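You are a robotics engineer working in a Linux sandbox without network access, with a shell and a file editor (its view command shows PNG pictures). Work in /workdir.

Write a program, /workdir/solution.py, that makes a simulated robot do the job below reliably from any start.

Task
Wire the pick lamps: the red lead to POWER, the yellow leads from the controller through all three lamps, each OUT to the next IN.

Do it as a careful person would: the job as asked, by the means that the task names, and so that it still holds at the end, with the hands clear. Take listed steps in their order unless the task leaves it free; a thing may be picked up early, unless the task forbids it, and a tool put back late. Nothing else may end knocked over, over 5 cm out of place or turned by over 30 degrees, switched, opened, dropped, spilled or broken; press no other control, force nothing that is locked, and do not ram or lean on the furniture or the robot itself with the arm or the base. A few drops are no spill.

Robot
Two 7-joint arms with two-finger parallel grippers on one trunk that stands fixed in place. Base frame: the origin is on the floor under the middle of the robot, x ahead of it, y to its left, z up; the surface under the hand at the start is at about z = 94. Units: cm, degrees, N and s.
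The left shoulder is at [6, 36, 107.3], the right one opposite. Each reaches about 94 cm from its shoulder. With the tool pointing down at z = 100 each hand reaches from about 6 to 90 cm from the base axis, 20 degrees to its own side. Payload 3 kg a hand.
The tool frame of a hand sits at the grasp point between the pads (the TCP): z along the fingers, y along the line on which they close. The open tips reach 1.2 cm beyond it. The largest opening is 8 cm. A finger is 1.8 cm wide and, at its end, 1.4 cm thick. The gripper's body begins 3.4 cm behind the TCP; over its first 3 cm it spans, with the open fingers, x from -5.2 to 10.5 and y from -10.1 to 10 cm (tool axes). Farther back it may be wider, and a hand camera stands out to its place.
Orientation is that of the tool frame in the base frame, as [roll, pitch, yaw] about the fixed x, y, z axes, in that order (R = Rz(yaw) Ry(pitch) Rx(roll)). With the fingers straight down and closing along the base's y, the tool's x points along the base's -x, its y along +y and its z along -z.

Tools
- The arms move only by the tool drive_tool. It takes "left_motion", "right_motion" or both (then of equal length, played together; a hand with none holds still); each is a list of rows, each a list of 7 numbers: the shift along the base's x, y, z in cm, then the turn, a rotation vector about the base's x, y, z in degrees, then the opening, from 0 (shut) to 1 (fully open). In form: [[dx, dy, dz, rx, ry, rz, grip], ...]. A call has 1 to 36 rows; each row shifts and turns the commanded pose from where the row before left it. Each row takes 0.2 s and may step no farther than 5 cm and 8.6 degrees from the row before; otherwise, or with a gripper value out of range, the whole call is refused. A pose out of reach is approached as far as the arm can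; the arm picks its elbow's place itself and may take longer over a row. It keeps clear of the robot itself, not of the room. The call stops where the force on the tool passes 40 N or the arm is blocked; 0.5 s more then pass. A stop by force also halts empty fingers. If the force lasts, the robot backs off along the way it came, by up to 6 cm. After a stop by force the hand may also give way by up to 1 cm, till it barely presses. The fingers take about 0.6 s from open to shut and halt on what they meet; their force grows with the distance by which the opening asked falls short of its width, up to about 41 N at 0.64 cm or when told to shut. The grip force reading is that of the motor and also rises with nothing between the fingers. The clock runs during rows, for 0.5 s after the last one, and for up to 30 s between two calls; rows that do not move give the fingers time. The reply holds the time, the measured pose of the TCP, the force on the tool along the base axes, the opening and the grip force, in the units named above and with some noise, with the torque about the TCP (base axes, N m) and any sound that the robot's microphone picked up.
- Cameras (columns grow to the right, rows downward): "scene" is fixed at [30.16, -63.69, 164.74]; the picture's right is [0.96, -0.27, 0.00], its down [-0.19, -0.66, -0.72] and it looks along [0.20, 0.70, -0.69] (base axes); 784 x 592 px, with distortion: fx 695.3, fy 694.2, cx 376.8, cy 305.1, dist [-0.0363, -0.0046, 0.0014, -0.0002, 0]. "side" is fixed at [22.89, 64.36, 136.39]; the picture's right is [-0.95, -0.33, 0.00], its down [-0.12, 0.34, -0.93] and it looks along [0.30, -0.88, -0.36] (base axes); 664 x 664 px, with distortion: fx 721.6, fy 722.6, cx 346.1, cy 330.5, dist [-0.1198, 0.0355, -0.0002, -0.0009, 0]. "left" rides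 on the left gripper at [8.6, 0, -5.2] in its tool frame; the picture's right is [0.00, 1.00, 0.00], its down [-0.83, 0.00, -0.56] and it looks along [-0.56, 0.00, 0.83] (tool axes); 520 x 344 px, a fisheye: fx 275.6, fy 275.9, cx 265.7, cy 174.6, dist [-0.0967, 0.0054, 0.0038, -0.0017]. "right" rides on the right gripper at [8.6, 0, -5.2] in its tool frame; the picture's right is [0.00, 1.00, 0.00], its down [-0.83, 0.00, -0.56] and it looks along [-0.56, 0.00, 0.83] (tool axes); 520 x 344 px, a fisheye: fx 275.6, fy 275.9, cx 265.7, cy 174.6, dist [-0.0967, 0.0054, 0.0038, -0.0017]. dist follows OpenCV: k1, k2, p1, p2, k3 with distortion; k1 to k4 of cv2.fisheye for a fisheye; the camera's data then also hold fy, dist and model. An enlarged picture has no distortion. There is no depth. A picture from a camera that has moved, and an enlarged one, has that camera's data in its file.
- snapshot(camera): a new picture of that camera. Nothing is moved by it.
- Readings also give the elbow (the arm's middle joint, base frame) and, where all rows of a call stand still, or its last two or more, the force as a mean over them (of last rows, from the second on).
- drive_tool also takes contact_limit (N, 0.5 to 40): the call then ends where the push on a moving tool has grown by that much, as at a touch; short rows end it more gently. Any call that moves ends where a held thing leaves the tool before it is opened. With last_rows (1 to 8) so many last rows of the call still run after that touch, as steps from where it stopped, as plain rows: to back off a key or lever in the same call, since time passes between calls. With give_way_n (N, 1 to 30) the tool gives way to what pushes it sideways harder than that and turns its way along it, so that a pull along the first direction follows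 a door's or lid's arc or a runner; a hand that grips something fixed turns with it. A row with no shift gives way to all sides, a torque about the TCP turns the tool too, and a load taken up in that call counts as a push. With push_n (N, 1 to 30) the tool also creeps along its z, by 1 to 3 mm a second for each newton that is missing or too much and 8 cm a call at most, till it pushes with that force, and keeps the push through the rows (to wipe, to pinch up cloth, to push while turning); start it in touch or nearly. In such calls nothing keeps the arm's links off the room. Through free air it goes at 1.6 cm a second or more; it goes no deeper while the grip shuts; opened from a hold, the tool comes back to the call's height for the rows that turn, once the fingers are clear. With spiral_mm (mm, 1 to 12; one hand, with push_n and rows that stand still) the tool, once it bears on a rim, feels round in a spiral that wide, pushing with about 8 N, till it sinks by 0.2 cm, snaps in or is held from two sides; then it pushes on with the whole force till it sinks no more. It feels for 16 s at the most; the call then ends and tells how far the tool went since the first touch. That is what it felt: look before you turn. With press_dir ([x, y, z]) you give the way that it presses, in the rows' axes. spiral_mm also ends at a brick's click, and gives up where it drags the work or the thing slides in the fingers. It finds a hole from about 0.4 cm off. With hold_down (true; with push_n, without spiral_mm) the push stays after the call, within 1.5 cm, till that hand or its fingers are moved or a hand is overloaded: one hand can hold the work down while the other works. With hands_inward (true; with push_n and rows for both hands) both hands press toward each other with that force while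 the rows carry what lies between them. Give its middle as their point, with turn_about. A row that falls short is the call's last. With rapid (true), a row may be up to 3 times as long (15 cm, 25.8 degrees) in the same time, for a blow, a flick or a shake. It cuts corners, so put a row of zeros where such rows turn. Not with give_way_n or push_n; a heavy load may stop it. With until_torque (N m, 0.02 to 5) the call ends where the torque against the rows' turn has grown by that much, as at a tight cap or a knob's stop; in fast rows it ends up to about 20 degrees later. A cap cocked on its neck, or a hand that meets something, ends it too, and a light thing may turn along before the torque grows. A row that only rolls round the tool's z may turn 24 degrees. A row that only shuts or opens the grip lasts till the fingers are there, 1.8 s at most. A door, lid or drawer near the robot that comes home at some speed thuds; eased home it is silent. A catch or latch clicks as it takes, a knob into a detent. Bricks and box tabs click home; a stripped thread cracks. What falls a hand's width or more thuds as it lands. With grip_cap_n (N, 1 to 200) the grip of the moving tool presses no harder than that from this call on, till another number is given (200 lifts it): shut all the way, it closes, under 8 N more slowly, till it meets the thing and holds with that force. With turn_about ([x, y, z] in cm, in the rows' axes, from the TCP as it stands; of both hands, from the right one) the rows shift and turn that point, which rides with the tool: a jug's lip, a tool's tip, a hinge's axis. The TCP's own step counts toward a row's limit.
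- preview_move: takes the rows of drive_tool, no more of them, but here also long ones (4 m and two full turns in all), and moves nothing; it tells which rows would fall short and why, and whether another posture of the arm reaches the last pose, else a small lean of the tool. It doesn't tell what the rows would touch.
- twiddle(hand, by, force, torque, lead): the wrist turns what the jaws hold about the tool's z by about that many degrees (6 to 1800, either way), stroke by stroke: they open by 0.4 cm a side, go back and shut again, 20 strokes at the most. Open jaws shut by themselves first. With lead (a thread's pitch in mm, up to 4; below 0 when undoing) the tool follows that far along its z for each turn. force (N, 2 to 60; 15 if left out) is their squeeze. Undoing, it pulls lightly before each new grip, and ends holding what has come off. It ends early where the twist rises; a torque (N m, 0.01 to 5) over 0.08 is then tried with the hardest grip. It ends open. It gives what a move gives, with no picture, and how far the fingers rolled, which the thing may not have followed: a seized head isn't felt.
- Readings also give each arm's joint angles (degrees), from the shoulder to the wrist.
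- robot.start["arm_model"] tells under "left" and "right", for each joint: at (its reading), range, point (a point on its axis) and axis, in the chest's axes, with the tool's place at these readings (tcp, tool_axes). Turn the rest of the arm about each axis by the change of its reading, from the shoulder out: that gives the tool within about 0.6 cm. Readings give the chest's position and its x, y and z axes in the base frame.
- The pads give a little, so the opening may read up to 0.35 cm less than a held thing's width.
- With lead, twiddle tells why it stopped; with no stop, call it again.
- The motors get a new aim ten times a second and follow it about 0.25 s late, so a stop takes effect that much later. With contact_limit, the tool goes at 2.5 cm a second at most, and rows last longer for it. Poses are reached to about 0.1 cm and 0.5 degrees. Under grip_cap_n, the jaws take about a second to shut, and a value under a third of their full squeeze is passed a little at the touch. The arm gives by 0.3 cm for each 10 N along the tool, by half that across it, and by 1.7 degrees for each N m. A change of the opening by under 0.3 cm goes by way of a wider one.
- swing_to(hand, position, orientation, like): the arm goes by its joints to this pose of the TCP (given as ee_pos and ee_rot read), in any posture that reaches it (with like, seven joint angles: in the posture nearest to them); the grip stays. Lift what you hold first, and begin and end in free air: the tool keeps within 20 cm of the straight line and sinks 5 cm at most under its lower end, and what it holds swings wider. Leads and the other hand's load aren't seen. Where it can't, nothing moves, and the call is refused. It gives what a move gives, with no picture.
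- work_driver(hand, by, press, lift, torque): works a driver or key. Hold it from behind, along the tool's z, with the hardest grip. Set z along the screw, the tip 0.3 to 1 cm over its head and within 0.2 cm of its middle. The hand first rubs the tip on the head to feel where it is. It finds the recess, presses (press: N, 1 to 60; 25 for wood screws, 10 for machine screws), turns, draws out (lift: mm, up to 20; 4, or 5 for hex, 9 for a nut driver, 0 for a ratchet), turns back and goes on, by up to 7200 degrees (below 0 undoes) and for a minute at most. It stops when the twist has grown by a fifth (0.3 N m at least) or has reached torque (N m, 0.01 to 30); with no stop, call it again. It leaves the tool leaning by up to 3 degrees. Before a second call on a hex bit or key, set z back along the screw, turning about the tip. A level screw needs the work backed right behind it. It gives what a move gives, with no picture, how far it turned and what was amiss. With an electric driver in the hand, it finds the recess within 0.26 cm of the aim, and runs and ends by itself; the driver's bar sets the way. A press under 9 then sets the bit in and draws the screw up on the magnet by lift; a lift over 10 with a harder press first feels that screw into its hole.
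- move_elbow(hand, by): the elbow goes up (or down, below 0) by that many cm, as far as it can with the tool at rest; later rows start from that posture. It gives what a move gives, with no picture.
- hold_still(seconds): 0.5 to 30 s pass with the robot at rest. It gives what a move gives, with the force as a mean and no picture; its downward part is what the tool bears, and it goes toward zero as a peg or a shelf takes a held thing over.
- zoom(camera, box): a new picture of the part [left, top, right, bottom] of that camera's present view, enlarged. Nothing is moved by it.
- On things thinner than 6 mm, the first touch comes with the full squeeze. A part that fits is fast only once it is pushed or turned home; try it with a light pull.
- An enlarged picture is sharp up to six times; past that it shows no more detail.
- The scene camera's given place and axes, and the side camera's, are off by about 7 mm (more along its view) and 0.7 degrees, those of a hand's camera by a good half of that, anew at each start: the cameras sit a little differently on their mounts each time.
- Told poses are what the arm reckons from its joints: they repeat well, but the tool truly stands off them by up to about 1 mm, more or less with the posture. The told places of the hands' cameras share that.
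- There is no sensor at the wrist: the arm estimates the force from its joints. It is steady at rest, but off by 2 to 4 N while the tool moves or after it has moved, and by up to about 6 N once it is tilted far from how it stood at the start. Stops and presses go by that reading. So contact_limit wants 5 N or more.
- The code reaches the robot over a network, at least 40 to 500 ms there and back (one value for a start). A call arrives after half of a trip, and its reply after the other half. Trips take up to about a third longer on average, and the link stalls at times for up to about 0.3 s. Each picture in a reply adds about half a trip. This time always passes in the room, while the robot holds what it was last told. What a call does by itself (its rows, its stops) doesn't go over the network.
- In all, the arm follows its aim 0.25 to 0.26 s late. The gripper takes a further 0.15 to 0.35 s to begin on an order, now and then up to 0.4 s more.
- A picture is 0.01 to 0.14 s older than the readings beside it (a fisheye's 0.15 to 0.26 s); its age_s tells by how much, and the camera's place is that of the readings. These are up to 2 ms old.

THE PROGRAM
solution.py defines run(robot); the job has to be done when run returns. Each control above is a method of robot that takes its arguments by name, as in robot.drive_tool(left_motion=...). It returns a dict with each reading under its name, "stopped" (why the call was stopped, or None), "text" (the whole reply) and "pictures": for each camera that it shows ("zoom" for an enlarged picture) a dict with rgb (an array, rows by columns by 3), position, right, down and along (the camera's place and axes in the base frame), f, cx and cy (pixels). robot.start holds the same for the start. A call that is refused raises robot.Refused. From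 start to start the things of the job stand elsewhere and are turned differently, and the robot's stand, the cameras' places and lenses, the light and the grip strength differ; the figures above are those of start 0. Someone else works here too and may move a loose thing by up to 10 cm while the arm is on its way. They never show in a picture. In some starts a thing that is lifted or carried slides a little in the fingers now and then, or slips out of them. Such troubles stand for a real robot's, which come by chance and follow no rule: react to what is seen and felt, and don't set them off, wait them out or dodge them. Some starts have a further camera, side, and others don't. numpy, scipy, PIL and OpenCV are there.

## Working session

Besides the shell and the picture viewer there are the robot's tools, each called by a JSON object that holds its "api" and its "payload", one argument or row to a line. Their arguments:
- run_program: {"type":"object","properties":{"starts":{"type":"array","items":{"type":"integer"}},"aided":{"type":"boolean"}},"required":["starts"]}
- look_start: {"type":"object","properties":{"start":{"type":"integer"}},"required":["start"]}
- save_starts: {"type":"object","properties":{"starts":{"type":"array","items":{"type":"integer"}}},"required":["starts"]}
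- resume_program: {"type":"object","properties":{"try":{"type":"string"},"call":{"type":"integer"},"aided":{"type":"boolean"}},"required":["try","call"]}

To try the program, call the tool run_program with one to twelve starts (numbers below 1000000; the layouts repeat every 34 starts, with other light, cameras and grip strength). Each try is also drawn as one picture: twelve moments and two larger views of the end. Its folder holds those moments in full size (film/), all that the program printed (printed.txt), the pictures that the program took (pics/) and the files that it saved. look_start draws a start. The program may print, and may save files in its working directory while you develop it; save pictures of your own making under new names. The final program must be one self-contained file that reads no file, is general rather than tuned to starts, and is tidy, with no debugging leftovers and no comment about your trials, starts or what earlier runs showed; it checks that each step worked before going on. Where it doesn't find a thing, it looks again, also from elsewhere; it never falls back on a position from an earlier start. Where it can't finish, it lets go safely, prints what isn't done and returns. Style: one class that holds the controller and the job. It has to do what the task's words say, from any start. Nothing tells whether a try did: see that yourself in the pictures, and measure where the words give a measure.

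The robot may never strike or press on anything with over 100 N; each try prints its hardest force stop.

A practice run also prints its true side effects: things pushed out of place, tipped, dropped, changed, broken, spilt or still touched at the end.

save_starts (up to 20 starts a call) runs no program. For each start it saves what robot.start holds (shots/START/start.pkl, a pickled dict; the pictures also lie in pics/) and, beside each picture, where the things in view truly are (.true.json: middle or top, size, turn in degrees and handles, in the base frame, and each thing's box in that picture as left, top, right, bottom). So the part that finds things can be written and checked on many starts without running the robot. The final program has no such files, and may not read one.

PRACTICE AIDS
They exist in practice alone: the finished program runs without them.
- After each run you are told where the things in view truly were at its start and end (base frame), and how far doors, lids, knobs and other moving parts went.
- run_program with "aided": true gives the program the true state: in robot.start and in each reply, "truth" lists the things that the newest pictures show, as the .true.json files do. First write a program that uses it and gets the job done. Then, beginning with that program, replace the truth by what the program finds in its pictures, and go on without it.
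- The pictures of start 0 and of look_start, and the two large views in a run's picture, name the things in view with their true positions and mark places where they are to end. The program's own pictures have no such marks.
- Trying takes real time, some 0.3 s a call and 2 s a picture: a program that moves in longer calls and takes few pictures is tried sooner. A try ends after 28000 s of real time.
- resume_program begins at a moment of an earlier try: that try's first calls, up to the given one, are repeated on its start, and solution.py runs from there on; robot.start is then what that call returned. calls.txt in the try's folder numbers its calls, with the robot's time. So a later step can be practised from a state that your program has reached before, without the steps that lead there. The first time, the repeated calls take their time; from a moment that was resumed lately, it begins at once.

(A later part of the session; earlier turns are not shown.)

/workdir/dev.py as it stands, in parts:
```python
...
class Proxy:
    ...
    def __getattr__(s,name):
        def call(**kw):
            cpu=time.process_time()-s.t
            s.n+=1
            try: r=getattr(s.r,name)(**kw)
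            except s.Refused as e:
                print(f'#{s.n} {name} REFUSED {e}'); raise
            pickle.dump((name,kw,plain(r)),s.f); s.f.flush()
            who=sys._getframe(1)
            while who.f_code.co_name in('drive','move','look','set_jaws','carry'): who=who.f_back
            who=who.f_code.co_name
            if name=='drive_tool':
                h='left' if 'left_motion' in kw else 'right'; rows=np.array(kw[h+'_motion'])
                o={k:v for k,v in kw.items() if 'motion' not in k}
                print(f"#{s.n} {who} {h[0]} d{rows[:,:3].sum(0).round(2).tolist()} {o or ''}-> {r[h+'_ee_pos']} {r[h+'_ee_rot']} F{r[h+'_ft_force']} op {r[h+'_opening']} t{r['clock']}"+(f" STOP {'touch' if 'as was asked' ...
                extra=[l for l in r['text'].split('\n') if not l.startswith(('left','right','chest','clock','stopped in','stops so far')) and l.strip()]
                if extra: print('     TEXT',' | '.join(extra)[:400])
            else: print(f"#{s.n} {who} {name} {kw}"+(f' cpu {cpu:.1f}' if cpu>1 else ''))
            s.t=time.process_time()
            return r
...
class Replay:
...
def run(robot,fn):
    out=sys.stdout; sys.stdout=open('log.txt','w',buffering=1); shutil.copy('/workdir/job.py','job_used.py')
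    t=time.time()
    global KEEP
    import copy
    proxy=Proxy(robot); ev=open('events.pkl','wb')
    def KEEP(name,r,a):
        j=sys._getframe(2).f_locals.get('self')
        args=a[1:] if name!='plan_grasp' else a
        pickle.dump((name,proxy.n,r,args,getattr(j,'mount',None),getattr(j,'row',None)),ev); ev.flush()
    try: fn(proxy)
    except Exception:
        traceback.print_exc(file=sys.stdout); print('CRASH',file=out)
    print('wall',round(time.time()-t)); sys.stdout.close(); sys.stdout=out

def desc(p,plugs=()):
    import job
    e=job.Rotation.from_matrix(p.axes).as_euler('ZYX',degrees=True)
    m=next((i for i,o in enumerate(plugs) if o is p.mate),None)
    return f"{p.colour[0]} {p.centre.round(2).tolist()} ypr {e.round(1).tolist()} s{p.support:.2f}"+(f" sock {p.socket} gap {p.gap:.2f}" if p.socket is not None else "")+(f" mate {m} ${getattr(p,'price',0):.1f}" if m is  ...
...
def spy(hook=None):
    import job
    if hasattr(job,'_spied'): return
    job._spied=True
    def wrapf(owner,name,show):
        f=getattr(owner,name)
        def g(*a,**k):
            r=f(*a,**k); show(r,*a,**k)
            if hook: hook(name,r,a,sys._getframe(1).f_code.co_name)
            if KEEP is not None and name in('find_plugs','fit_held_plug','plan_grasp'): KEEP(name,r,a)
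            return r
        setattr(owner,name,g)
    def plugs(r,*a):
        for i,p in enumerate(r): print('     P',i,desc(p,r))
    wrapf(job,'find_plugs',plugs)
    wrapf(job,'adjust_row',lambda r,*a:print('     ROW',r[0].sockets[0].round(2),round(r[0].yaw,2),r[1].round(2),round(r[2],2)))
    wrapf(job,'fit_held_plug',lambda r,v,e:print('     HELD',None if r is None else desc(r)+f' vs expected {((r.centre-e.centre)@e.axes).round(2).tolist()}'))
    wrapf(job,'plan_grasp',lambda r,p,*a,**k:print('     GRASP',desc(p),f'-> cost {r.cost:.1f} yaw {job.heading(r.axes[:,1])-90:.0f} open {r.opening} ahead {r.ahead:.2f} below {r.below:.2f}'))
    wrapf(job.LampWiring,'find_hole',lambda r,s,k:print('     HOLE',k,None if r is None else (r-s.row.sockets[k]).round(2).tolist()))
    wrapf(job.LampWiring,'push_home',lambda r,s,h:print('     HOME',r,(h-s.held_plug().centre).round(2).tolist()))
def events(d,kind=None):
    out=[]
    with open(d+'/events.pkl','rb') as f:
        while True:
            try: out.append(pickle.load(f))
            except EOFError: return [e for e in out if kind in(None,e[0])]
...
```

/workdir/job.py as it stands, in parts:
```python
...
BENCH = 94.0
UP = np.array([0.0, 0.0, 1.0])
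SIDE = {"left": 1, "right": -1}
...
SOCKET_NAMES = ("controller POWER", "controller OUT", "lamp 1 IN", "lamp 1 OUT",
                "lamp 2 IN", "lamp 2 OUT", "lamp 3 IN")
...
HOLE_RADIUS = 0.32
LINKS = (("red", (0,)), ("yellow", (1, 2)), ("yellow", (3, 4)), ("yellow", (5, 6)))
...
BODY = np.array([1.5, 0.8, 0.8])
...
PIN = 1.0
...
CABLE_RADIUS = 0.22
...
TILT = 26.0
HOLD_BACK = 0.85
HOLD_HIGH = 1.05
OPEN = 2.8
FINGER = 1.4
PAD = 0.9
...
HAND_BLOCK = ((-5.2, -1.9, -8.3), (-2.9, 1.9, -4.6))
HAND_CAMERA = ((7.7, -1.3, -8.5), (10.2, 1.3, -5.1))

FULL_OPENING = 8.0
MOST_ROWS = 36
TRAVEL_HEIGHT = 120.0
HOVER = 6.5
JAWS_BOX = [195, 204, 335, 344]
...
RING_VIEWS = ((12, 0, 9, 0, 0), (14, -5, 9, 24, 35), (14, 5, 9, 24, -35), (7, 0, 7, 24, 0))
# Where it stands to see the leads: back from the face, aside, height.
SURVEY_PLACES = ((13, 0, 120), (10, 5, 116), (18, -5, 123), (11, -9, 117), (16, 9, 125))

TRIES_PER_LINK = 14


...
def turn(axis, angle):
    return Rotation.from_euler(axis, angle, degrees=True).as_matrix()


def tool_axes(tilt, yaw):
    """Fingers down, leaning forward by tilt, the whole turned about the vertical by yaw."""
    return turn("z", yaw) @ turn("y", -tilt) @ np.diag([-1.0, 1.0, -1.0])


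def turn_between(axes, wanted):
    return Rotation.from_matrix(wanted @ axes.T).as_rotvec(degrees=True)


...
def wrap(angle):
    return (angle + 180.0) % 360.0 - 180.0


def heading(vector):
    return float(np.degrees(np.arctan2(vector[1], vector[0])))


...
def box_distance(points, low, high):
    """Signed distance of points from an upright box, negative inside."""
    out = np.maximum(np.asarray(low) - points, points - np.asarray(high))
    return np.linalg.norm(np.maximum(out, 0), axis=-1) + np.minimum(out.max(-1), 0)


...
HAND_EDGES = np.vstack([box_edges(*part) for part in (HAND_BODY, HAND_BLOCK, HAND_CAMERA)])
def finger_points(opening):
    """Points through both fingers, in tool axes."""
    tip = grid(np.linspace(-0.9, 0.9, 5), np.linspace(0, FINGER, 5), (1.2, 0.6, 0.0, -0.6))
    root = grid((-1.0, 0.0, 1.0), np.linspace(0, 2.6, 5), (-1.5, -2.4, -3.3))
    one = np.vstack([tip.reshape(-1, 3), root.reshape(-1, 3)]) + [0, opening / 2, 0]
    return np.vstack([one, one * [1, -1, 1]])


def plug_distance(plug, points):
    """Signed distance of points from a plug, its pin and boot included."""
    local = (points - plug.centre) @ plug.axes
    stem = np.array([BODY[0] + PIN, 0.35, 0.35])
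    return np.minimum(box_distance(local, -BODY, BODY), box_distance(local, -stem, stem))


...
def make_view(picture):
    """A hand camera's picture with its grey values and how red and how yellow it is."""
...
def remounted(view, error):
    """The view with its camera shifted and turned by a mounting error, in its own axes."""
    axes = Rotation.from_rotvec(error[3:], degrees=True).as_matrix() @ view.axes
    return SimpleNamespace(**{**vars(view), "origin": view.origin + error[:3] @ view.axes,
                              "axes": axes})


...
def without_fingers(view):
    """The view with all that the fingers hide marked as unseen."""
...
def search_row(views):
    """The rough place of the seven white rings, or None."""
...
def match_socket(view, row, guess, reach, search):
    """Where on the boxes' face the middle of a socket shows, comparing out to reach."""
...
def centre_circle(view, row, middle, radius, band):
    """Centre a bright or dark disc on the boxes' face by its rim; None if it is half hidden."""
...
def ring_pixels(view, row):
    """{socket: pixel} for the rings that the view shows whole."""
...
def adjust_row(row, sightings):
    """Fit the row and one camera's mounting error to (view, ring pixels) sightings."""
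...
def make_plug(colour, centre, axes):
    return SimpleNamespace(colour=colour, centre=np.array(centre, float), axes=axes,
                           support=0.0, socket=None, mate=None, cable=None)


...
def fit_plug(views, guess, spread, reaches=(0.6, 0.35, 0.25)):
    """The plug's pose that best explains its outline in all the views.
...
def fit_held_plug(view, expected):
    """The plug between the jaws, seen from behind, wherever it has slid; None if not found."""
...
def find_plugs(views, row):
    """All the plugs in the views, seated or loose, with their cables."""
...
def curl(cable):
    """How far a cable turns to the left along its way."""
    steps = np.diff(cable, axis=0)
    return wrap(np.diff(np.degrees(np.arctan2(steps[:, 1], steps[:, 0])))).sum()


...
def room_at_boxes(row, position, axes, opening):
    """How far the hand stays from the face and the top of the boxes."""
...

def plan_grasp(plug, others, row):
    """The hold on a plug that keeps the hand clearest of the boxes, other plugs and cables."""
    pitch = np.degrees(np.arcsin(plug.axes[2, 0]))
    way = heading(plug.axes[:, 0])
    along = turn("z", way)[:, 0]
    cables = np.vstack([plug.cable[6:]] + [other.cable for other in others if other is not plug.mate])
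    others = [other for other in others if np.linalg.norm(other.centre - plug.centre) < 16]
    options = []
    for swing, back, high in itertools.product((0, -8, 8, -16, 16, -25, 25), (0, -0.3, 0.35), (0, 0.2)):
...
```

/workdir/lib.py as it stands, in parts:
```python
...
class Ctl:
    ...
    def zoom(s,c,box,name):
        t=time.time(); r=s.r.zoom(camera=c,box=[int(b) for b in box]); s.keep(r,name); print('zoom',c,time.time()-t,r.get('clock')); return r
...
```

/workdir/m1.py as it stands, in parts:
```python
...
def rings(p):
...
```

```bash
cd /workdir && python - <<'EOF'
s=open('job.py').read()
def rep(a,b,n=1):
    global s
    assert s.count(a)==n,(a,s.count(a))
    s=s.replace(a,b)
rep('(18, -5, 123)','(15, -5, 123)')
rep('''HAND_CAMERA = ((7.7, -1.3, -8.5), (10.2, 1.3, -5.1))
''','''HAND_CAMERA = ((7.7, -1.3, -8.5), (10.2, 1.3, -5.1))
LENS = np.array([8.6, 0.0, -5.2])
''')
rep('''TRIES_PER_LINK = 14
''','''# A hold that costs more than this is not tried.
BLOCKED = 14.0
# How far a hand may work on the other hand's side.
CROSS_REACH = 18.0
TRIES_PER_LINK = 18
ROUNDS = 3
''')
a=s.index('def plan_grasp'); 
s=s[:a]+'''def hand_price(row, position, axes, plugs):
    """A price for how near the hand's body would come to the boxes and to plugs."""
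    hand = position + HAND_EDGES @ axes.T
    return (60 * max(0.6 - room_at_boxes(row, position, axes, OPEN), 0)
            + 60 * max(BENCH + 0.6 - hand[:, 2].min(), 0)
            + sum(30 * max(0.3 - plug_distance(plug, hand).min(), 0) for plug in plugs))


def finger_price(position, axes, opening, plugs, cables):
    """A price for the plugs and cables that the fingers would touch on their way down."""
    swept = position + finger_points(opening) @ axes.T + np.arange(4)[:, None, None] * UP
    price = sum((20 if plug.socket is None else 60) * max(0.2 - plug_distance(plug, swept).min(), 0)
                for plug in plugs)
    reach = np.array([0.9, opening / 2 + FINGER, 1.2])
    apart = box_distance((cables - position) @ axes, -reach - [0, 0, 2.2], reach)
    return price + min(2 * np.maximum(CABLE_RADIUS + 0.1 - apart, 0).sum(), 6)


def surroundings(plug, plugs, own_from):
    """The other plugs near a plug, and the points of all cables but the start of its own."""
    others = [other for other in plugs if other is not plug]
    cables = [plug.cable[own_from:]] + [other.cable for other in others if other is not plug.mate]
    return ([other for other in others if np.linalg.norm(other.centre - plug.centre) < 20],
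            np.vstack(cables))


def plan_grasp(plug, plugs, row):
    """The hold on a plug that keeps the hand clearest of the boxes, other plugs and cables."""
    pitch = np.degrees(np.arcsin(plug.axes[2, 0]))
    tilt = TILT + np.clip(pitch, -8, 8)
    way = heading(plug.axes[:, 0])
    along = turn("z", way)[:, 0]
    others, cables = surroundings(plug, plugs, 6)
    near = [other for other in others if np.linalg.norm(other.centre - plug.centre) < 8]
    options = []
    for swing, back, high in itertools.product((0, -8, 8, -16, 16, -25, 25), (0, -0.35, 0.25), (0, 0.2)):
        axes = tool_axes(tilt, way + swing)
        middle = plug.centre - (HOLD_BACK + back) * along + (HOLD_HIGH + high) * UP
        cost = (swing / 14) ** 2 + (back / 0.3) ** 2 + 4 * high + (max(abs(way + swing) - 45, 0) / 15) ** 2
        cost += hand_price(row, middle, axes, others)
        for opening, aside in itertools.product((OPEN, 2.2, 3.4, 4.2), (0, -0.2, 0.2, -0.45, 0.45)):
            position = middle + aside * axes[:, 1]
            margin = plug_distance(plug, position + finger_points(opening) @ axes.T).min()
            total = (cost + 0.5 * abs(opening - OPEN) + (aside / 0.4) ** 2
                     + 42 * max(0.35 - margin, 0) ** 1.5
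                     + finger_price(position, axes, opening, near, cables))
            options.append(SimpleNamespace(cost=total, position=position, axes=axes, opening=opening,
                                           ahead=HOLD_BACK + back, below=HOLD_HIGH + high,
                                           tilt=tilt - pitch))
    return min(options, key=lambda option: option.cost)


def plan_tug(plug, plugs, row):
    """The clearest hold on a plug's cable, not far behind the plug."""
    others, cables = surroundings(plug, plugs, 22)
    options = []
    for point, swing, opening in itertools.product(range(2, 16, 2), (0, -20, 20, -40, 40), (2.4, 1.5)):
        way = heading(plug.cable[point - 1] - plug.cable[point + 1])
        yaw = (way + 90) % 180 - 90 + swing
        axes = tool_axes(TUG_TILT, yaw)
        lowest = (finger_points(opening) @ axes.T)[:, 2].min()
        position = plug.cable[point] - 1.2 * axes[:, 2]
        position[2] = max(position[2] - 0.5, BENCH + 0.1 - lowest)
        cost = (0.3 * point + (swing / 20) ** 2 + 2.4 - opening + (max(abs(yaw) - 45, 0) / 15) ** 2
                + hand_price(row, position, axes, others)
                + finger_price(position, axes, opening, others + [plug], cables))
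        options.append(SimpleNamespace(cost=cost, position=position, axes=axes, opening=opening,
                                       yaw=yaw, way=way))
    return min(options, key=lambda option: option.cost)


# ---------------------------------------------------------------- links

def misplaced_plug(plugs, sockets):
    """A plug in these sockets that is not home or belongs to another lead; None if there is none."""
    seated = sorted((plug for plug in plugs if plug.socket in sockets), key=lambda plug: plug.socket)
    for plug in seated:
        mate = plug.mate
        if plug.gap > 0.45 or (mate is not None and mate.socket not in (None, *sockets)):
            return plug
    if len(seated) == 2 and any(plug.mate is not None and plug.mate.socket is None for plug in seated):
        return seated[1]
    return None


def next_ends(plugs, colour, sockets):
    """The (plug, socket) pairs with which this link could go on, in the order of the wiring."""
    seated = [plug for plug in plugs if plug.socket in sockets]
    loose = [plug for plug in plugs if plug.colour == colour and plug.socket is None]
    empty = [socket for socket in sockets if socket not in [plug.socket for plug in seated]]
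    if len(sockets) == 1:
        return list(zip(loose, empty))
    if seated:
        return list(zip([plug for plug in loose if plug.mate is seated[0]], empty))
    free = [plug for plug in loose if plug.mate is not None and plug.mate.socket is None]
    if not free:
        return []
    first = max(free, key=lambda plug: (plug.centre[1] + plug.mate.centre[1], curl(plug.cable)))
    return list(zip((first, first.mate), empty))


# ---------------------------------------------------------------- the robot

class LampWiring:
    """Drives the arms, one at a time, and does the job."""

    def __init__(self, robot):
        self.robot = robot
        self.reading = robot.start
        self.opening = dict.fromkeys(SIDE, FULL_OPENING)
        self.calibration = {}
        self.hand = None
        self.row = None
        self.mount = np.zeros(6)
        self.held = None
        self.touched = False
        self.misses = 0

    # ---- controller

    def sensed(self, name):
        return np.array(self.reading[f"{self.hand}_{name}"], float)

    def pose(self):
        axes = Rotation.from_euler("xyz", self.sensed("ee_rot"), degrees=True).as_matrix()
        return self.sensed("ee_pos"), axes

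    def drive(self, shift=(0, 0, 0), spin=(0, 0, 0), step=4.0, rest=0, **options):
        """Shift and turn the working hand in even rows. False if the call was stopped."""
        count = int(np.ceil(max(1, np.linalg.norm(shift) / step, np.linalg.norm(spin) / 7.5)))
        count = min(count, MOST_ROWS - rest)
        grip = self.opening[self.hand] / FULL_OPENING
        row = (np.r_[shift, spin] / count).tolist() + [grip]
        rows = [row] * count + [[0.0] * 6 + [grip]] * rest
        self.reading = self.robot.drive_tool(**{f"{self.hand}_motion": rows}, **options)
        return self.reading["stopped"] is None

    def move(self, position, axes, **options):
        """Go straight to a pose. False if the hand was stopped or did not get there."""
        here, facing = self.pose()
        free = self.drive(position - here, turn_between(facing, axes), **options)
        here, facing = self.pose()
        return (free and np.linalg.norm(position - here) < 0.6
                and np.linalg.norm(turn_between(facing, axes)) < 3)

    def set_jaws(self, opening):
        self.opening[self.hand] = opening
        self.drive(rest=1)

    def look(self, box=None):
        """A new view of the working hand's camera, or of a part of its picture."""
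        if box is None:
            picture = self.robot.snapshot(camera=self.hand)["pictures"][self.hand]
        else:
            picture = self.robot.zoom(camera=self.hand, box=box)["pictures"]["zoom"]
        position, axes = self.pose()
        view = make_view({**picture, "position": position + axes @ LENS})
        view.hand = position, axes, float(self.sensed("opening"))
        return remounted(view, self.mount)

    def park(self):
        """Take the working hand up and away to its own side."""
        here, facing = self.pose()
        aside = np.array([38.0, 42.0 * SIDE[self.hand], TRAVEL_HEIGHT + 4])
        if here[2] < TRAVEL_HEIGHT - 8:
            self.move(np.r_[here[:2], TRAVEL_HEIGHT - 6], facing)
        if np.linalg.norm(aside - here) > 1:
            self.move(aside, tool_axes(0, 0))

    def before_row(self, back, y, z):
        """The place that far in front of the boxes' face."""
        row = self.row
        face = row.sockets[0] + row.left * (y - row.sockets[0][1]) / row.left[1]
        return np.r_[(face - back * row.inward)[:2], z]

    @staticmethod
    def setback(reason):
        print(f"Trying again: {reason}.")
        return False

    # ---- finding things

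    def find_row(self):
        """Find the sockets roughly, from the start's pictures or else from other places."""
        self.row = search_row([make_view(self.robot.start["pictures"][hand]) for hand in SIDE])
        for self.hand in SIDE:
            self.park()
        for x, y, tilt in ((44, 10, 10), (50, 0, 10), (38, 0, 0), (50, 20, 20)):
            if self.row is not None:
                break
            views = []
            for self.hand in SIDE:
                self.move(np.array([x, y * SIDE[self.hand], TRAVEL_HEIGHT]), tool_axes(tilt, 0), rest=2)
                views.append(self.look())
                self.park()
            self.row = search_row(views)
        return self.row is not None

    def calibrate(self):
        """Measure the row, and how this hand's camera is mounted, by the sockets' rings."""
        self.mount = np.zeros(6)
        sightings = []
        for aside in (8, 2, 14):
            middle = self.row.sockets[3][1] + aside * SIDE[self.hand]
            self.move(self.before_row(16, middle, TRAVEL_HEIGHT - 6), tool_axes(0, self.row.yaw))
            for back, y, z, tilt, yaw in RING_VIEWS:
                self.move(self.before_row(back, middle + y, BENCH + z),
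                          tool_axes(tilt, self.row.yaw + yaw), rest=2)
                view = self.look()
                pixels = ring_pixels(view, self.row)
                if pixels:
                    sightings.append((view, pixels))
            self.move(self.before_row(16, middle, TRAVEL_HEIGHT - 6), tool_axes(0, self.row.yaw))
            if sum(len(pixels) >= 2 for _, pixels in sightings) >= len(RING_VIEWS):
                row, mount, miss = adjust_row(self.row, sightings)
                if miss < 1.5:
                    self.calibration[self.hand] = row, mount
                    return

    def use(self, hand):
        """Make this the working hand, with the other one out of its way."""
        if hand != self.hand:
            self.park()
            self.hand = hand
        if hand not in self.calibration:
            self.calibrate()
        if hand in self.calibration:
            self.row, self.mount = self.calibration[hand]
        return hand in self.calibration

    def survey(self, y, attempt):
        """The plugs and cables around y, from two views that differ with each attempt."""
        back, aside, height = SURVEY_PLACES[attempt % len(SURVEY_PLACES)]
        side = SIDE[self.hand]
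        inner = side * max(side * y - 8, -CROSS_REACH) + aside
        here = self.pose()[0]
        views = []
        for place in sorted((inner, inner + 16 * side), key=lambda place: abs(place - here[1])):
            self.move(self.before_row(back, place, height), tool_axes(-14, self.row.yaw), rest=2)
            views.append(without_fingers(self.look()))
        return find_plugs(views, self.row)

    # ---- holding a plug

    def holding(self):
        return abs(self.sensed("opening") - 2 * BODY[1]) < 0.3

    def held_plug(self):
        """The held plug in the base frame."""
        position, axes = self.pose()
        return make_plug(self.held.colour, position + axes @ self.held.centre, axes @ self.held.axes)

    def pose_for(self, centre):
        """The hand's pose that puts the held plug there, its pin square to the boxes."""
        axes = self.row.axes @ self.held.axes.T
        return centre - axes @ self.held.centre, axes

    def carry(self, centre, **options):
        return self.move(*self.pose_for(centre), **options) and self.holding()

    def look_at_held(self):
        """Measure how the plug sits in the jaws. Gives the view, or None if it is not seen."""
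        view = self.look(JAWS_BOX)
        plug = fit_held_plug(view, self.held_plug())
        if plug is None:
            return None
        position, axes = self.pose()
        self.held = make_plug(plug.colour, (plug.centre - position) @ axes, axes.T @ plug.axes)
        return view

    def let_go(self, opening=OPEN):
        """Open the jaws and draw the hand up and off."""
        self.set_jaws(opening)
        self.held = None
        self.drive(7 * UP - 0.7 * self.row.inward, step=2.5)

    def put_down(self):
        """Lay the held plug on the bench, a little way out from the boxes."""
        if self.holding():
            place = self.before_row(8, self.held_plug().centre[1], BENCH + BODY[2] + 0.1)
            self.carry(place + 2 * UP, step=2.0)
            self.carry(place, step=0.5, contact_limit=7)
        self.let_go()

    def close_on(self, grasp):
        """From just above, lower the open jaws to a hold and shut them, unless they touch."""
        self.touched = True
        self.opening[self.hand] = grasp.opening
        if self.move(grasp.position + 3.5 * UP, grasp.axes, step=2.0):
            self.move(grasp.position, grasp.axes, step=0.5, contact_limit=8)
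        if np.linalg.norm(self.sensed("ee_pos") - grasp.position) > 0.35:
            self.let_go(grasp.opening)
            return self.setback("the fingers came down on something")
        self.set_jaws(0.0)
        return True

    def take(self, plug, plugs):
        """Close the jaws on a plug, after a last look at it from just above."""
        grasp = plan_grasp(plug, plugs, self.row)
        self.opening[self.hand] = grasp.opening
        if grasp.cost > BLOCKED or not self.move(grasp.position + HOVER * UP, grasp.axes, rest=2):
            return self.setback("the hand could not get above the plug")
        seen = fit_plug([without_fingers(self.look())], plug, (0.6, 0.6, 0.08, 3.0, 3.0, 8.0))
        if seen.support < 0.45:
            return self.setback("the plug is not where it was seen")
        plug.centre, plug.axes = seen.centre, seen.axes
        grasp = plan_grasp(plug, plugs, self.row)
        if grasp.cost > BLOCKED:
            return self.setback("there is no room for the fingers")
        if not self.close_on(grasp):
            return False
        if not self.holding():
            self.let_go(grasp.opening)
            return self.setback("the jaws did not close on a plug")
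        level = tool_axes(grasp.tilt, 0).T
        self.held = make_plug(plug.colour, level @ [grasp.ahead, 0, -grasp.below], level)
        return True

    def draw_out(self, plug, plugs):
        """Pull a plug that cannot be taken into the open by its cable, pin toward the boxes."""
        row = self.row
        tug = plan_tug(plug, plugs, row)
        self.opening[self.hand] = tug.opening
        if tug.cost > BLOCKED or not self.move(tug.position + HOVER * UP, tug.axes):
            return self.setback("the hand could not get above the cable")
        if not self.close_on(tug):
            return False
        if self.sensed("opening") < 0.1:
            self.let_go(tug.opening)
            return self.setback("the jaws did not close on the cable")
        others = [other.centre for other in plugs if other is not plug and other is not plug.mate]
        nearest = min(others, key=lambda centre: np.linalg.norm(centre - plug.centre), default=plug.centre)
        shift = 1.5 * np.sign((plug.centre - nearest) @ row.left) * row.left - 5 * row.inward
        yaw = np.clip(tug.yaw + np.clip(wrap(row.yaw - tug.way), -60, 60), -45, 45)
        self.move(tug.position + shift + 0.8 * UP, tool_axes(TUG_TILT, yaw), step=0.5, contact_limit=7)
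        self.let_go(tug.opening)
        return True

    # ---- plugging

    def find_hole(self, socket):
        """Hold the plug low before the socket, and see both in one picture. Gives the hole."""
        row = self.row
        for low, back in ((1.1, 2.2), (1.3, 3.0), (1.3, 4.5)):
            stance = row.sockets[socket] - (BODY[0] + PIN + back) * row.inward - low * UP
            if not self.carry(stance, step=1.5, rest=2):
                return None
            view = self.look_at_held()
            if view is None:
                continue
            hole = match_socket(view, row, row.sockets[socket], 1.5 * HOLE_RADIUS, 0.5)
            if hole is not None:
                hole = centre_circle(view, row, hole, HOLE_RADIUS, 0.13)
            if hole is not None and np.linalg.norm(turn_between(self.held_plug().axes, row.axes)) < 5:
                return hole
        return None if view is None else row.sockets[socket]

    def push_home(self, home):
        """Push the plug in. True if it is heard to snap in, or else is felt to be at its full depth."""
        inward = self.row.inward
        short = (home - self.held_plug().centre) @ inward
        for force in (16, 24):
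            self.drive((short + 0.8) * inward, step=0.15, contact_limit=force)
            if "snap" in str(self.reading.get("heard")):
                return True
            short = (home - self.held_plug().centre) @ inward
            if short > 0.7 * PIN or not self.holding():
                return False
        return short < 0.15 and self.look_at_held() is not None and np.linalg.norm(
            home - self.held_plug().centre) < 0.35

    def plug_in(self, socket):
        """Carry the held plug to a socket, seat it there and let go."""
        row = self.row
        high = row.sockets[socket][2] + 2
        before = row.sockets[socket] - (BODY[0] + PIN + 2.2) * row.inward
        if self.drive((high - self.held_plug().centre[2]) * UP, step=1.5):
            self.carry(np.r_[before[:2], high], step=2.5)
        for _ in range(3):
            hole = self.find_hole(socket) if self.holding() else None
            if hole is None:
                break
            home = hole - BODY[0] * row.inward
            if room_at_boxes(row, *self.pose_for(home), 2 * BODY[1]) < 0:
                break
            if self.carry(home - (PIN + 0.5) * row.inward, step=0.7) and self.push_home(home):
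                self.let_go()
                return True
            if self.holding():
                self.setback("the plug did not go home")
                self.drive(-2.0 * row.inward, step=0.7)
        reason = "could not be aimed as it was held" if self.holding() else "slipped out of the fingers"
        self.put_down()
        return self.setback(f"the plug {reason}")

    def unplug(self, plug, plugs):
        """Pull a plug out of its socket and lay it down."""
        if not self.take(plug, plugs):
            return False
        self.drive(-2.5 * self.row.inward, step=0.5)
        self.put_down()
        return True

    # ---- the job

    def connect(self, ends, plugs):
        """Seat one of these (plug, socket) pairs, or else make room for the first."""
        if not ends:
            return self.setback("the next plug is not to be seen")
        for plug, socket in ends:
            if self.misses < 2 and plan_grasp(plug, plugs, self.row).cost < BLOCKED:
                self.misses = 0 if self.take(plug, plugs) else self.misses + 1
                return self.misses == 0 and self.plug_in(socket)
        self.misses = 0
        return self.draw_out(ends[0][0], plugs)

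    def wire(self, colour, sockets):
        """Work on one link until it is seen to be whole. False if that does not come about."""
        y = self.row.sockets[list(sockets), 1].mean()
        hands = sorted((hand for hand in SIDE if SIDE[hand] * y > -CROSS_REACH),
                       key=lambda hand: -SIDE[hand] * y)
        setbacks = doubts = 0
        for _ in range(TRIES_PER_LINK):
            if not self.use(hands[setbacks // 6 % len(hands)]):
                setbacks += 3
                continue
            plugs = self.survey(y, setbacks)
            seated = [plug for plug in plugs if plug.socket in sockets]
            wrong = misplaced_plug(plugs, sockets)
            if wrong is None and len(seated) < len(sockets):
                doubts = 0
                setbacks += not self.connect(next_ends(plugs, colour, sockets), plugs)
            elif wrong is None and (colour == "red" or seated[0].mate is seated[1] or doubts >= 2):
                return True
            elif doubts >= 2:
                doubts = 0
                setbacks += not self.unplug(wrong, plugs)
            else:
                doubts += 1
                setbacks += 1
        return False

    def do_job(self):
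        """Make the links in their order, and go over them again until none needs a touch."""
        if not self.find_row():
            return ["the sockets were not found"]
        for _ in range(ROUNDS):
            self.touched = False
            undone = [sockets for colour, sockets in LINKS if not self.wire(colour, sockets)]
            if not self.touched:
                break
        return ["no lead at " + " and ".join(SOCKET_NAMES[socket] for socket in sockets)
                for sockets in undone]

    def run(self):
        try:
            undone = self.do_job()
        except self.robot.Refused as refusal:
            undone = [f"the wiring was broken off, as a call was refused ({refusal})"]
            if self.held is not None:
                self.put_down()
        self.park()
        print("Not done: " + "; ".join(undone) + "." if undone else "The pick lamps are wired.")


def run(robot):
    LampWiring(robot).run()
'''
rep('''OPEN = 2.8
''','''TUG_TILT = 12.0
OPEN = 2.8
''')
open('job.py','w').write(s)
d=open('dev.py').read()
d=d.replace("""    wrapf(job.LampWiring,'find_hole'""","""    wrapf(job,'plan_tug',lambda r,p,*a,**k:print('     TUG',desc(p),f'-> cost {r.cost:.1f} at {r.position.round(2).tolist()} yaw {r.yaw:.0f} way {r.way:.0f} open {r.opening}'))
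    wrapf(job.LampWiring,'find_hole'""")
d=d.replace("""    print('wall',round(time.time()-t)); sys.stdout.close(); sys.stdout=out""","""    print('wall',round(time.time()-t)); sys.stdout.close(); sys.stdout=out
    L=open('log.txt').read().split('\\n')
    print(' | '.join(l.replace('Trying again: ','') for l in L if l.startswith(('Trying','Not done','The pick','wall'))),'calls',proxy.n)""")
d=d.replace("if extra: print","extra=[l for l in extra if 'stopped in' not in l]\n                if extra: print")
d=d.replace("('drive','move','look','set_jaws','carry')","('drive','move','look','set_jaws','carry')")
open('dev.py','w').write(d)
EOF
python -c "
import job,time,dev,pickle
E=dev.events('runs/012_start1','find_plugs')
for name,n,P,args,mount,row in E[:9]:
    for p in P:
        if p.socket is None and p.support>.6 or n==69:
            t=time.time(); g=job.plan_grasp(p,P,row); t1=time.time(); u=job.plan_tug(p,P,row)
            print(n,dev.desc(p),'%.1f %.2fs | tug %.1f %.2fs'%(g.cost,t1-t,u.cost,time.time()-t1),u.position.round(1),round(u.yaw))
" | head -40
```

```text
17 r [56.54, 15.98, 94.81] ypr [2.5, 0.0, 0.7] s0.78 7.8 0.44s | tug 0.6 0.09s [52.6 15.8 95.5] 4
17 y [52.62, -11.29, 94.81] ypr [17.3, -1.0, -0.9] s0.90 0.0 0.44s | tug 0.6 0.11s [ 48.8 -12.4  95.5] 17
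17 y [50.32, -3.61, 94.83] ypr [17.3, -1.3, -3.0] s0.85 0.0 0.27s | tug 0.6 0.15s [46.5 -4.7 95.5] 15
17 y [56.7, 4.7, 94.8] ypr [-1.8, -0.0, -2.6] s0.71 0.0 0.27s | tug 0.6 0.15s [52.8  4.8 95.5] 2
17 y [56.84, 12.75, 94.8] ypr [-0.6, 0.1, 1.4] s0.70 7.9 0.44s | tug 1.4 0.13s [52.  12.8 95.5] -2
27 r [56.52, 16.02, 94.85] ypr [2.8, 0.4, 1.6] s0.81 7.8 0.43s | tug 0.6 0.11s [52.6 15.8 95.5] 2
27 y [50.3, -3.54, 94.81] ypr [14.4, 0.4, -1.8] s0.94 0.0 0.26s | tug 0.6 0.12s [46.5 -4.6 95.5] 18
27 y [56.85, 12.77, 94.8] ypr [-1.3, 0.1, -1.2] s0.83 8.4 0.44s | tug 1.2 0.13s [52.  12.9 95.5] -1
27 y [56.67, 4.76, 94.84] ypr [-3.8, 0.5, -4.8] s0.82 0.0 0.28s | tug 0.6 0.15s [53.   4.9 95.5] 1
27 y [52.58, -11.21, 94.85] ypr [12.2, 0.9, -0.6] s0.82 0.0 0.26s | tug 0.6 0.10s [ 48.8 -12.2  95.5] 16
46 y [50.31, -3.53, 94.81] ypr [15.5, 0.4, -1.2] s0.96 0.0 0.27s | tug 0.6 0.12s [46.5 -4.7 95.5] 19
46 y [52.62, -11.27, 94.8] ypr [11.5, 0.7, -0.3] s0.88 0.0 0.25s | tug 0.6 0.09s [ 48.9 -12.2  95.5] 20
46 y [56.88, 12.67, 94.81] ypr [-1.7, 0.2, -1.6] s0.80 1.9 0.62s | tug 3.2 0.12s [53.  12.7 95.5] -3
46 y [56.69, 4.75, 94.82] ypr [-5.1, 0.4, -4.3] s0.76 0.0 0.44s | tug 0.6 0.15s [52.8  5.  95.5] 1
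50 y [50.28, -3.66, 94.83] ypr [17.0, -0.4, -5.6] s0.92 0.0 0.45s | tug 0.6 0.14s [46.6 -4.6 95.5] 13
50 y [52.59, -11.31, 94.86] ypr [16.9, -1.1, -5.3] s0.85 0.0 0.46s | tug 0.6 0.15s [ 48.8 -12.5  95.5] 19
50 y [58.78, -17.79, 94.87] ypr [-18.4, 2.0, -3.1] s0.81 0.0 0.43s | tug 0.6 0.12s [ 55.1 -16.8  95.5] -13
50 y [56.83, 12.6, 94.84] ypr [-1.8, 0.1, -1.2] s0.81 2.5 0.61s | tug 3.2 0.12s [49.  13.1 95.5] 0
50 y [56.62, 4.76, 94.9] ypr [-0.1, 0.1, 3.9] s0.69 0.0 0.45s | tug 0.6 0.15s [52.7  4.8 95.5] -1
50 y [57.27, -25.57, 94.92] ypr [-16.6, 1.5, -0.8] s0.64 0.0 0.43s | tug 0.6 0.10s [ 53.5 -24.6  95.5] -11
69 r [62.62, 16.23, 97.6] ypr [0.4, 0.2, -1.0] s0.87 sock 0 gap 0.08 1.5 0.65s | tug 0.6 0.12s [58.8 16.1 98.2] 10
69 y [61.89, 9.83, 97.59] ypr [-1.2, -0.2, -0.6] s0.68 sock 1 gap 0.80 0.0 0.63s | tug 0.6 0.16s [58.1  9.9 98.2] -4
69 r [63.89, 16.32, 95.83] ypr [-0.7, -1.5, -4.0] s0.57 96.7 0.63s | tug 7.8 0.12s [58.4 15.9 95.9] 16
69 y [50.35, -3.66, 94.79] ypr [16.5, -1.0, -3.5] s0.99 0.0 0.46s | tug 0.6 0.16s [46.6 -4.8 95.5] 17
69 y [52.65, -11.32, 94.8] ypr [16.5, -0.9, -2.2] s0.87 0.0 0.45s | tug 0.6 0.14s [ 48.9 -12.4  95.5] 20
69 y [60.02, 2.45, 94.79] ypr [-1.2, 0.1, 0.6] s0.73 0.0 0.29s | tug 0.6 0.17s [56.1  2.5 95.5] -2
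69 y [58.8, -17.81, 94.79] ypr [-17.0, 0.3, -0.9] s0.70 0.0 0.44s | tug 0.6 0.12s [ 54.8 -16.7  95.5] -13
69 y [57.33, -25.65, 94.8] ypr [-12.6, 0.2, -0.4] s0.70 0.0 0.45s | tug 0.6 0.10s [ 53.5 -24.9  95.5] -9
86 y [52.59, -11.25, 94.8] ypr [15.1, -0.3, -1.3] s0.96 0.0 0.27s | tug 0.6 0.13s [ 48.8 -12.3  95.5] 18
86 y [50.29, -3.56, 94.78] ypr [17.0, 0.1, -1.4] s0.78 0.0 0.45s | tug 0.6 0.15s [46.7 -4.8 95.5] 16
86 y [58.8, -17.74, 94.81] ypr [-14.9, 0.7, -0.2] s0.76 0.0 0.26s | tug 0.6 0.10s [ 55.  -16.9  95.5] -7
86 y [55.64, 2.38, 94.79] ypr [-26.5, -0.0, 0.7] s0.70 0.0 0.45s | tug 0.6 0.15s [52.1  4.3 95.5] -29
105 y [52.59, -11.2, 94.81] ypr [15.2, -0.2, -2.0] s0.90 0.0 0.27s | tug 0.6 0.12s [ 48.8 -12.3  95.5] 18
105 y [50.3, -3.51, 94.78] ypr [15.3, -0.1, -1.3] s0.84 0.0 0.28s | tug 0.6 0.16s [46.6 -4.7 95.5] 15
105 y [58.74, -17.63, 94.89] ypr [-14.6, 0.8, -0.0] s0.76 0.0 0.28s | tug 0.6 0.10s [ 55.  -16.8  95.5] -8
120 y [52.86, -11.35, 94.79] ypr [18.5, -0.5, -0.3] s0.83 0.0 0.30s | tug 0.6 0.18s [ 49.1 -12.6  95.5] 17
120 y [57.47, -25.63, 94.79] ypr [-12.6, -0.0, 0.1] s0.65 0.0 0.46s | tug 0.6 0.11s [ 53.8 -24.8  95.5] -7
120 y [59.52, -17.92, 94.79] ypr [-9.9, -0.0, -0.4] s0.64 0.0 0.46s | tug 0.6 0.12s [ 55.7 -17.3  95.5] -10
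120 y [50.38, -3.72, 94.79] ypr [18.6, 0.0, -0.2] s0.62 0.0 0.32s | tug 0.6 0.20s [46.6 -5.  95.5] 14
139 y [55.06, -3.57, 94.81] ypr [1.1, -0.2, 1.6] s0.81 0.0 0.27s | tug 0.6 0.14s [51.2 -3.5 95.5] -2
```

{"api": "run_program", "payload": {
  "starts": [2,33,14,11]
}}

```text
start 2: the program ran to its end; ended at 567 s after 351 calls; force stops 0; side effects: none; picture: runs/013_start2/film.png
truly, at the start (base frame, cm): red lead middle [45.8, 26.5, 94.4]; red plug middle [49.8, 21.0, 94.8], turned -88.0 degrees; yellow lead middle [41.1, 15.7, 94.3]; yellow plug middle [50.2, 17.0, 94.8], turned -107.0 degrees; yellow plug middle [47.8, 9.4, 94.8], turned -107.0 degrees; yellow lead middle [40.7, -1.9, 94.5]; yellow plug middle [49.3, 1.5, 94.8], turned -94.0 degrees; yellow plug middle [48.8, -6.5, 94.9], turned -94.0 degrees; yellow lead middle [46.5, -6.4, 94.3]; yellow plug middle [55.8, -6.1, 94.8], turned -114.0 degrees; yellow plug middle [52.5, -13.4, 94.8], turned -114.0 degrees; terminal power switch middle [63.0, -34.0, 115.8], turned to 30.0 degrees (shut -30.0, open 30.0); dish lid middle [76.0, -15.8, 111.6], turned -90.0 degrees; pumpkin slice middle [75.8, -15.6, 108.5], turned -90.0 degrees; long dish middle [76.0, -15.6, 108.7], turned -90.0 degrees; next order key middle [63.5, -42.5, 116.2], slid to -0.0 (shut 0.0, open 0.3)
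truly, at the end (base frame, cm): red lead middle [49.1, 24.8, 95.2]; red plug middle [57.8, 21.2, 97.6], turned -90.0 degrees; yellow lead middle [49.4, 11.4, 96.7]; yellow plug middle [57.8, 14.8, 97.6], turned -90.0 degrees; yellow plug middle [57.8, 7.9, 97.6], turned -91.0 degrees; yellow lead middle [32.3, -13.8, 81.1]; yellow plug middle [32.7, -11.3, 66.3], turned 87.0 degrees; yellow plug middle [32.2, -13.0, 95.7], turned -96.0 degrees; yellow lead middle [49.4, -15.2, 96.9]; yellow plug middle [57.7, -11.8, 97.6], turned -90.0 degrees; yellow plug middle [57.7, -18.7, 97.7], turned -90.0 degrees; next order key middle [63.5, -42.5, 116.2], slid to -0.0 (shut 0.0, open 0.3); terminal power switch middle [63.0, -34.0, 115.8], turned to 30.0 degrees (shut -30.0, open 30.0); cancel key middle [63.5, -49.0, 116.2], slid to -0.0 (shut 0.0, open 0.3); long dish middle [76.0, -45.0, 127.8], turned -90.0 degrees; dish lid middle [76.0, -45.2, 109.7], turned -90.0 degrees
truly, parts that move: terminal power switch turns from -30 (shut) to 30 (open) degrees: 30 at the start, 30 to 30 on the way, 30 at the end; next order key slides from 0 (shut) to 3 (open) mm: -0 at the start, -0 to -0 on the way, -0 at the end; cancel key slides from 0 (shut) to 3 (open) mm: -0 at the start, -0 to -0 on the way, -0 at the end; top tool drawer unit drawer slides from 0 (shut) to 480 (open) mm: 0 at the start, 0 to 0 on the way, 0 at the end; second tool drawer unit drawer slides from 0 (shut) to 480 (open) mm: 0 at the start, 0 to 0 on the way, 0 at the end
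the plug did not go home. | the next plug is not to be seen. | the next plug is not to be seen. | the next plug is not to be seen. | the next plug is not to be seen. | the next plug is not to be seen. | the next plug is not to be seen. | the next plug is not to be seen. | the next plug is not to be seen. | the next plug is not to be seen. | the next plug is not to be seen. | the next plug is not to be seen. | the next plug is not to be seen. | the next plug is not to be seen. | the next plug is not to be seen. | the next plug is not to be seen. | the next plug is not to be seen. | the next plug is not to be seen. | the next plug is not to be seen. | the next plug is not to be seen. | the next plug is not to be seen. | the next plug is not to be seen. | the next plug is not to be seen. | the next plug is not to be seen. | the next plug is not to be seen. | the next plug is not to be seen. | the next plug is not to be seen. | the next plug is not to be seen. | the next plug is not to be seen. | the next plug is not to be seen. | the next plug is not to be seen. | the next plug is not to be seen. | the next plug is not to be seen. | the next plug is not to be seen. | the next plug is not to be seen. | the next plug is not to be seen. | Not done: no lead at lamp 1 OUT and lamp 2 IN. | wall 1229 calls 351

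start 33: the program ran to its end; ended at 332 s after 200 calls; force stops 0; side effects: none; picture: runs/013_start33/film.png
truly, at the start (base frame, cm): red lead middle [55.7, 25.9, 94.4]; red plug middle [59.8, 20.3, 94.8], turned -85.0 degrees; yellow lead middle [54.4, 13.4, 94.3]; yellow plug middle [63.2, 16.3, 94.8], turned -98.0 degrees; yellow plug middle [62.2, 8.3, 94.8], turned -97.0 degrees; yellow lead middle [58.6, -5.6, 94.4]; yellow plug middle [64.7, 0.4, 94.8], turned -76.0 degrees; yellow plug middle [66.6, -7.4, 94.8], turned -76.0 degrees; yellow lead middle [47.0, -6.4, 94.3]; yellow plug middle [54.8, -1.5, 94.8], turned -84.0 degrees; yellow plug middle [55.7, -9.5, 94.8], turned -84.0 degrees; terminal power switch middle [73.0, -34.0, 115.8], turned to 30.0 degrees (shut -30.0, open 30.0); next order key middle [73.4, -42.5, 116.2], slid to -0.0 (shut 0.0, open 0.3); dish lid middle [86.0, -15.8, 111.6], turned -90.0 degrees; pumpkin slice middle [85.8, -15.6, 108.5], turned -90.0 degrees; long dish middle [86.0, -15.6, 108.7], turned -90.0 degrees
truly, at the end (base frame, cm): red lead middle [59.1, 24.8, 95.3]; red plug middle [67.8, 21.2, 97.6], turned -90.0 degrees; yellow lead middle [59.4, 11.4, 96.7]; yellow plug middle [67.8, 14.8, 97.6], turned -90.0 degrees; yellow plug middle [67.8, 7.9, 97.6], turned -90.0 degrees; yellow lead middle [62.9, -5.0, 98.7]; yellow plug middle [67.8, 1.4, 97.6], turned -89.0 degrees; yellow plug middle [67.7, -5.5, 97.6], turned -89.0 degrees; yellow lead middle [59.4, -15.2, 96.8]; yellow plug middle [67.8, -11.8, 97.6], turned -90.0 degrees; yellow plug middle [67.8, -18.7, 97.6], turned -90.0 degrees; next order key middle [73.4, -42.5, 116.2], slid to -0.0 (shut 0.0, open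 0.3); terminal power switch middle [73.0, -34.0, 115.8], turned to 30.0 degrees (shut -30.0, open 30.0); cancel key middle [73.4, -49.0, 116.2], slid to -0.0 (shut 0.0, open 0.3)
truly, parts that move: terminal power switch turns from -30 (shut) to 30 (open) degrees: 30 at the start, 30 to 30 on the way, 30 at the end; next order key slides from 0 (shut) to 3 (open) mm: -0 at the start, -0 to -0 on the way, -0 at the end; cancel key slides from 0 (shut) to 3 (open) mm: -0 at the start, -0 to -0 on the way, -0 at the end; top tool drawer unit drawer slides from 0 (shut) to 480 (open) mm: 0 at the start, 0 to 0 on the way, 0 at the end; second tool drawer unit drawer slides from 0 (shut) to 480 (open) mm: 0 at the start, 0 to 0 on the way, 0 at the end
The pick lamps are wired. | wall 672 calls 200

start 14: the program ran to its end; ended at 301 s after 177 calls; force stops 0; side effects: none; picture: runs/013_start14/film.png
truly, at the start (base frame, cm): red lead middle [45.5, 16.8, 94.4]; red plug middle [49.0, 10.6, 94.8], turned -93.0 degrees; yellow lead middle [41.9, 4.6, 94.3]; yellow plug middle [51.0, 6.0, 94.8], turned -106.0 degrees; yellow plug middle [48.8, -1.6, 94.8], turned -106.0 degrees; yellow lead middle [46.1, -16.1, 94.3]; yellow plug middle [52.1, -9.0, 94.8], turned -66.0 degrees; yellow plug middle [55.3, -16.3, 94.8], turned -66.0 degrees; yellow lead middle [45.3, -22.1, 94.6]; yellow plug middle [54.1, -25.0, 94.8], turned -134.0 degrees; yellow plug middle [48.5, -30.7, 94.8], turned -134.0 degrees; terminal power switch middle [63.0, -44.0, 115.8], turned to 30.0 degrees (shut -30.0, open 30.0); dish lid middle [76.0, -25.8, 111.6], turned -90.0 degrees; next order key middle [63.4, -52.5, 116.2], slid to -0.0 (shut 0.0, open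 0.3); pumpkin slice middle [75.8, -25.6, 108.5], turned -90.0 degrees; long dish middle [76.0, -25.6, 108.7], turned -90.0 degrees
truly, at the end (base frame, cm): red lead middle [49.1, 14.9, 95.2]; red plug middle [57.8, 11.2, 97.6], turned -91.0 degrees; yellow lead middle [49.4, 1.3, 96.7]; yellow plug middle [57.8, 4.8, 97.6], turned -90.0 degrees; yellow plug middle [57.7, -2.1, 97.6], turned -90.0 degrees; yellow lead middle [49.5, -11.9, 96.5]; yellow plug middle [57.8, -8.5, 97.6], turned -91.0 degrees; yellow plug middle [57.8, -15.4, 97.6], turned -90.0 degrees; yellow lead middle [49.4, -25.2, 96.7]; yellow plug middle [57.8, -21.8, 97.6], turned -90.0 degrees; yellow plug middle [57.7, -28.7, 97.7], turned -90.0 degrees; terminal power switch middle [63.0, -44.0, 115.8], turned to 30.0 degrees (shut -30.0, open 30.0); next order key middle [63.4, -52.5, 116.2], slid to -0.0 (shut 0.0, open 0.3); cancel key middle [63.4, -59.0, 116.2], slid to -0.0 (shut 0.0, open 0.3); long dish middle [76.0, -55.0, 127.8], turned -90.0 degrees; dish lid middle [76.0, -55.2, 130.7], turned -90.0 degrees
truly, parts that move: terminal power switch turns from -30 (shut) to 30 (open) degrees: 30 at the start, 30 to 30 on the way, 30 at the end; next order key slides from 0 (shut) to 3 (open) mm: -0 at the start, -0 to -0 on the way, -0 at the end; cancel key slides from 0 (shut) to 3 (open) mm: -0 at the start, -0 to -0 on the way, -0 at the end; top tool drawer unit drawer slides from 0 (shut) to 480 (open) mm: 0 at the start, 0 to 0 on the way, 0 at the end; second tool drawer unit drawer slides from 0 (shut) to 480 (open) mm: 0 at the start, 0 to 0 on the way, 0 at the end
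The pick lamps are wired. | wall 573 calls 177

start 11: the program ran to its end; ended at 434 s after 208 calls; force stops 0; side effects: none; picture: runs/013_start11/film.png
truly, at the start (base frame, cm): red lead middle [56.4, 11.1, 94.4]; red plug middle [61.8, 6.0, 94.8], turned -90.0 degrees; yellow lead middle [54.2, -0.8, 94.3]; yellow plug middle [62.8, 2.7, 94.8], turned -93.0 degrees; yellow plug middle [62.3, -5.3, 94.8], turned -93.0 degrees; yellow lead middle [56.7, -19.4, 94.3]; yellow plug middle [63.8, -14.5, 94.8], turned -74.0 degrees; yellow plug middle [66.1, -22.2, 94.8], turned -74.0 degrees; yellow lead middle [48.3, -29.7, 94.3]; yellow plug middle [55.5, -24.0, 94.8], turned -77.0 degrees; yellow plug middle [57.3, -31.8, 94.8], turned -77.0 degrees; terminal power switch middle [73.0, -49.0, 115.8], turned to 30.0 degrees (shut -30.0, open 30.0); next order key middle [73.5, -57.5, 116.2], slid to -0.0 (shut 0.0, open 0.3); dish lid middle [86.0, -30.8, 111.6], turned -90.0 degrees; pumpkin slice middle [85.8, -30.6, 108.5], turned -90.0 degrees; long dish middle [86.0, -30.6, 108.7], turned -90.0 degrees
truly, at the end (base frame, cm): red lead middle [59.1, 9.6, 95.1]; red plug middle [67.8, 6.2, 97.6], turned -90.0 degrees; yellow lead middle [59.4, -3.6, 96.8]; yellow plug middle [67.8, -0.2, 97.6], turned -90.0 degrees; yellow plug middle [67.8, -7.1, 97.6], turned -90.0 degrees; yellow lead middle [59.6, -15.5, 96.8]; yellow plug middle [67.8, -13.5, 97.6], turned -90.0 degrees; yellow plug middle [67.8, -20.4, 97.6], turned -90.0 degrees; yellow lead middle [59.4, -30.2, 96.7]; yellow plug middle [67.8, -26.8, 97.6], turned -91.0 degrees; yellow plug middle [67.8, -33.7, 97.6], turned -90.0 degrees; terminal power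 switch middle [73.0, -49.0, 115.8], turned to 30.0 degrees (shut -30.0, open 30.0); next order key middle [73.5, -57.5, 116.2], slid to -0.0 (shut 0.0, open 0.3); cancel key middle [73.5, -64.0, 116.2], slid to -0.0 (shut 0.0, open 0.3)
truly, parts that move: terminal power switch turns from -30 (shut) to 30 (open) degrees: 30 at the start, 30 to 30 on the way, 30 at the end; next order key slides from 0 (shut) to 3 (open) mm: -0 at the start, -0 to -0 on the way, -0 at the end; cancel key slides from 0 (shut) to 3 (open) mm: -0 at the start, -0 to -0 on the way, -0 at the end; top tool drawer unit drawer slides from 0 (shut) to 480 (open) mm: 0 at the start, 0 to 0 on the way, 0 at the end; second tool drawer unit drawer slides from 0 (shut) to 480 (open) mm: 0 at the start, 0 to 0 on the way, 0 at the end
the fingers came down on something. | the fingers came down on something. | The pick lamps are wired. | wall 782 calls 208
```

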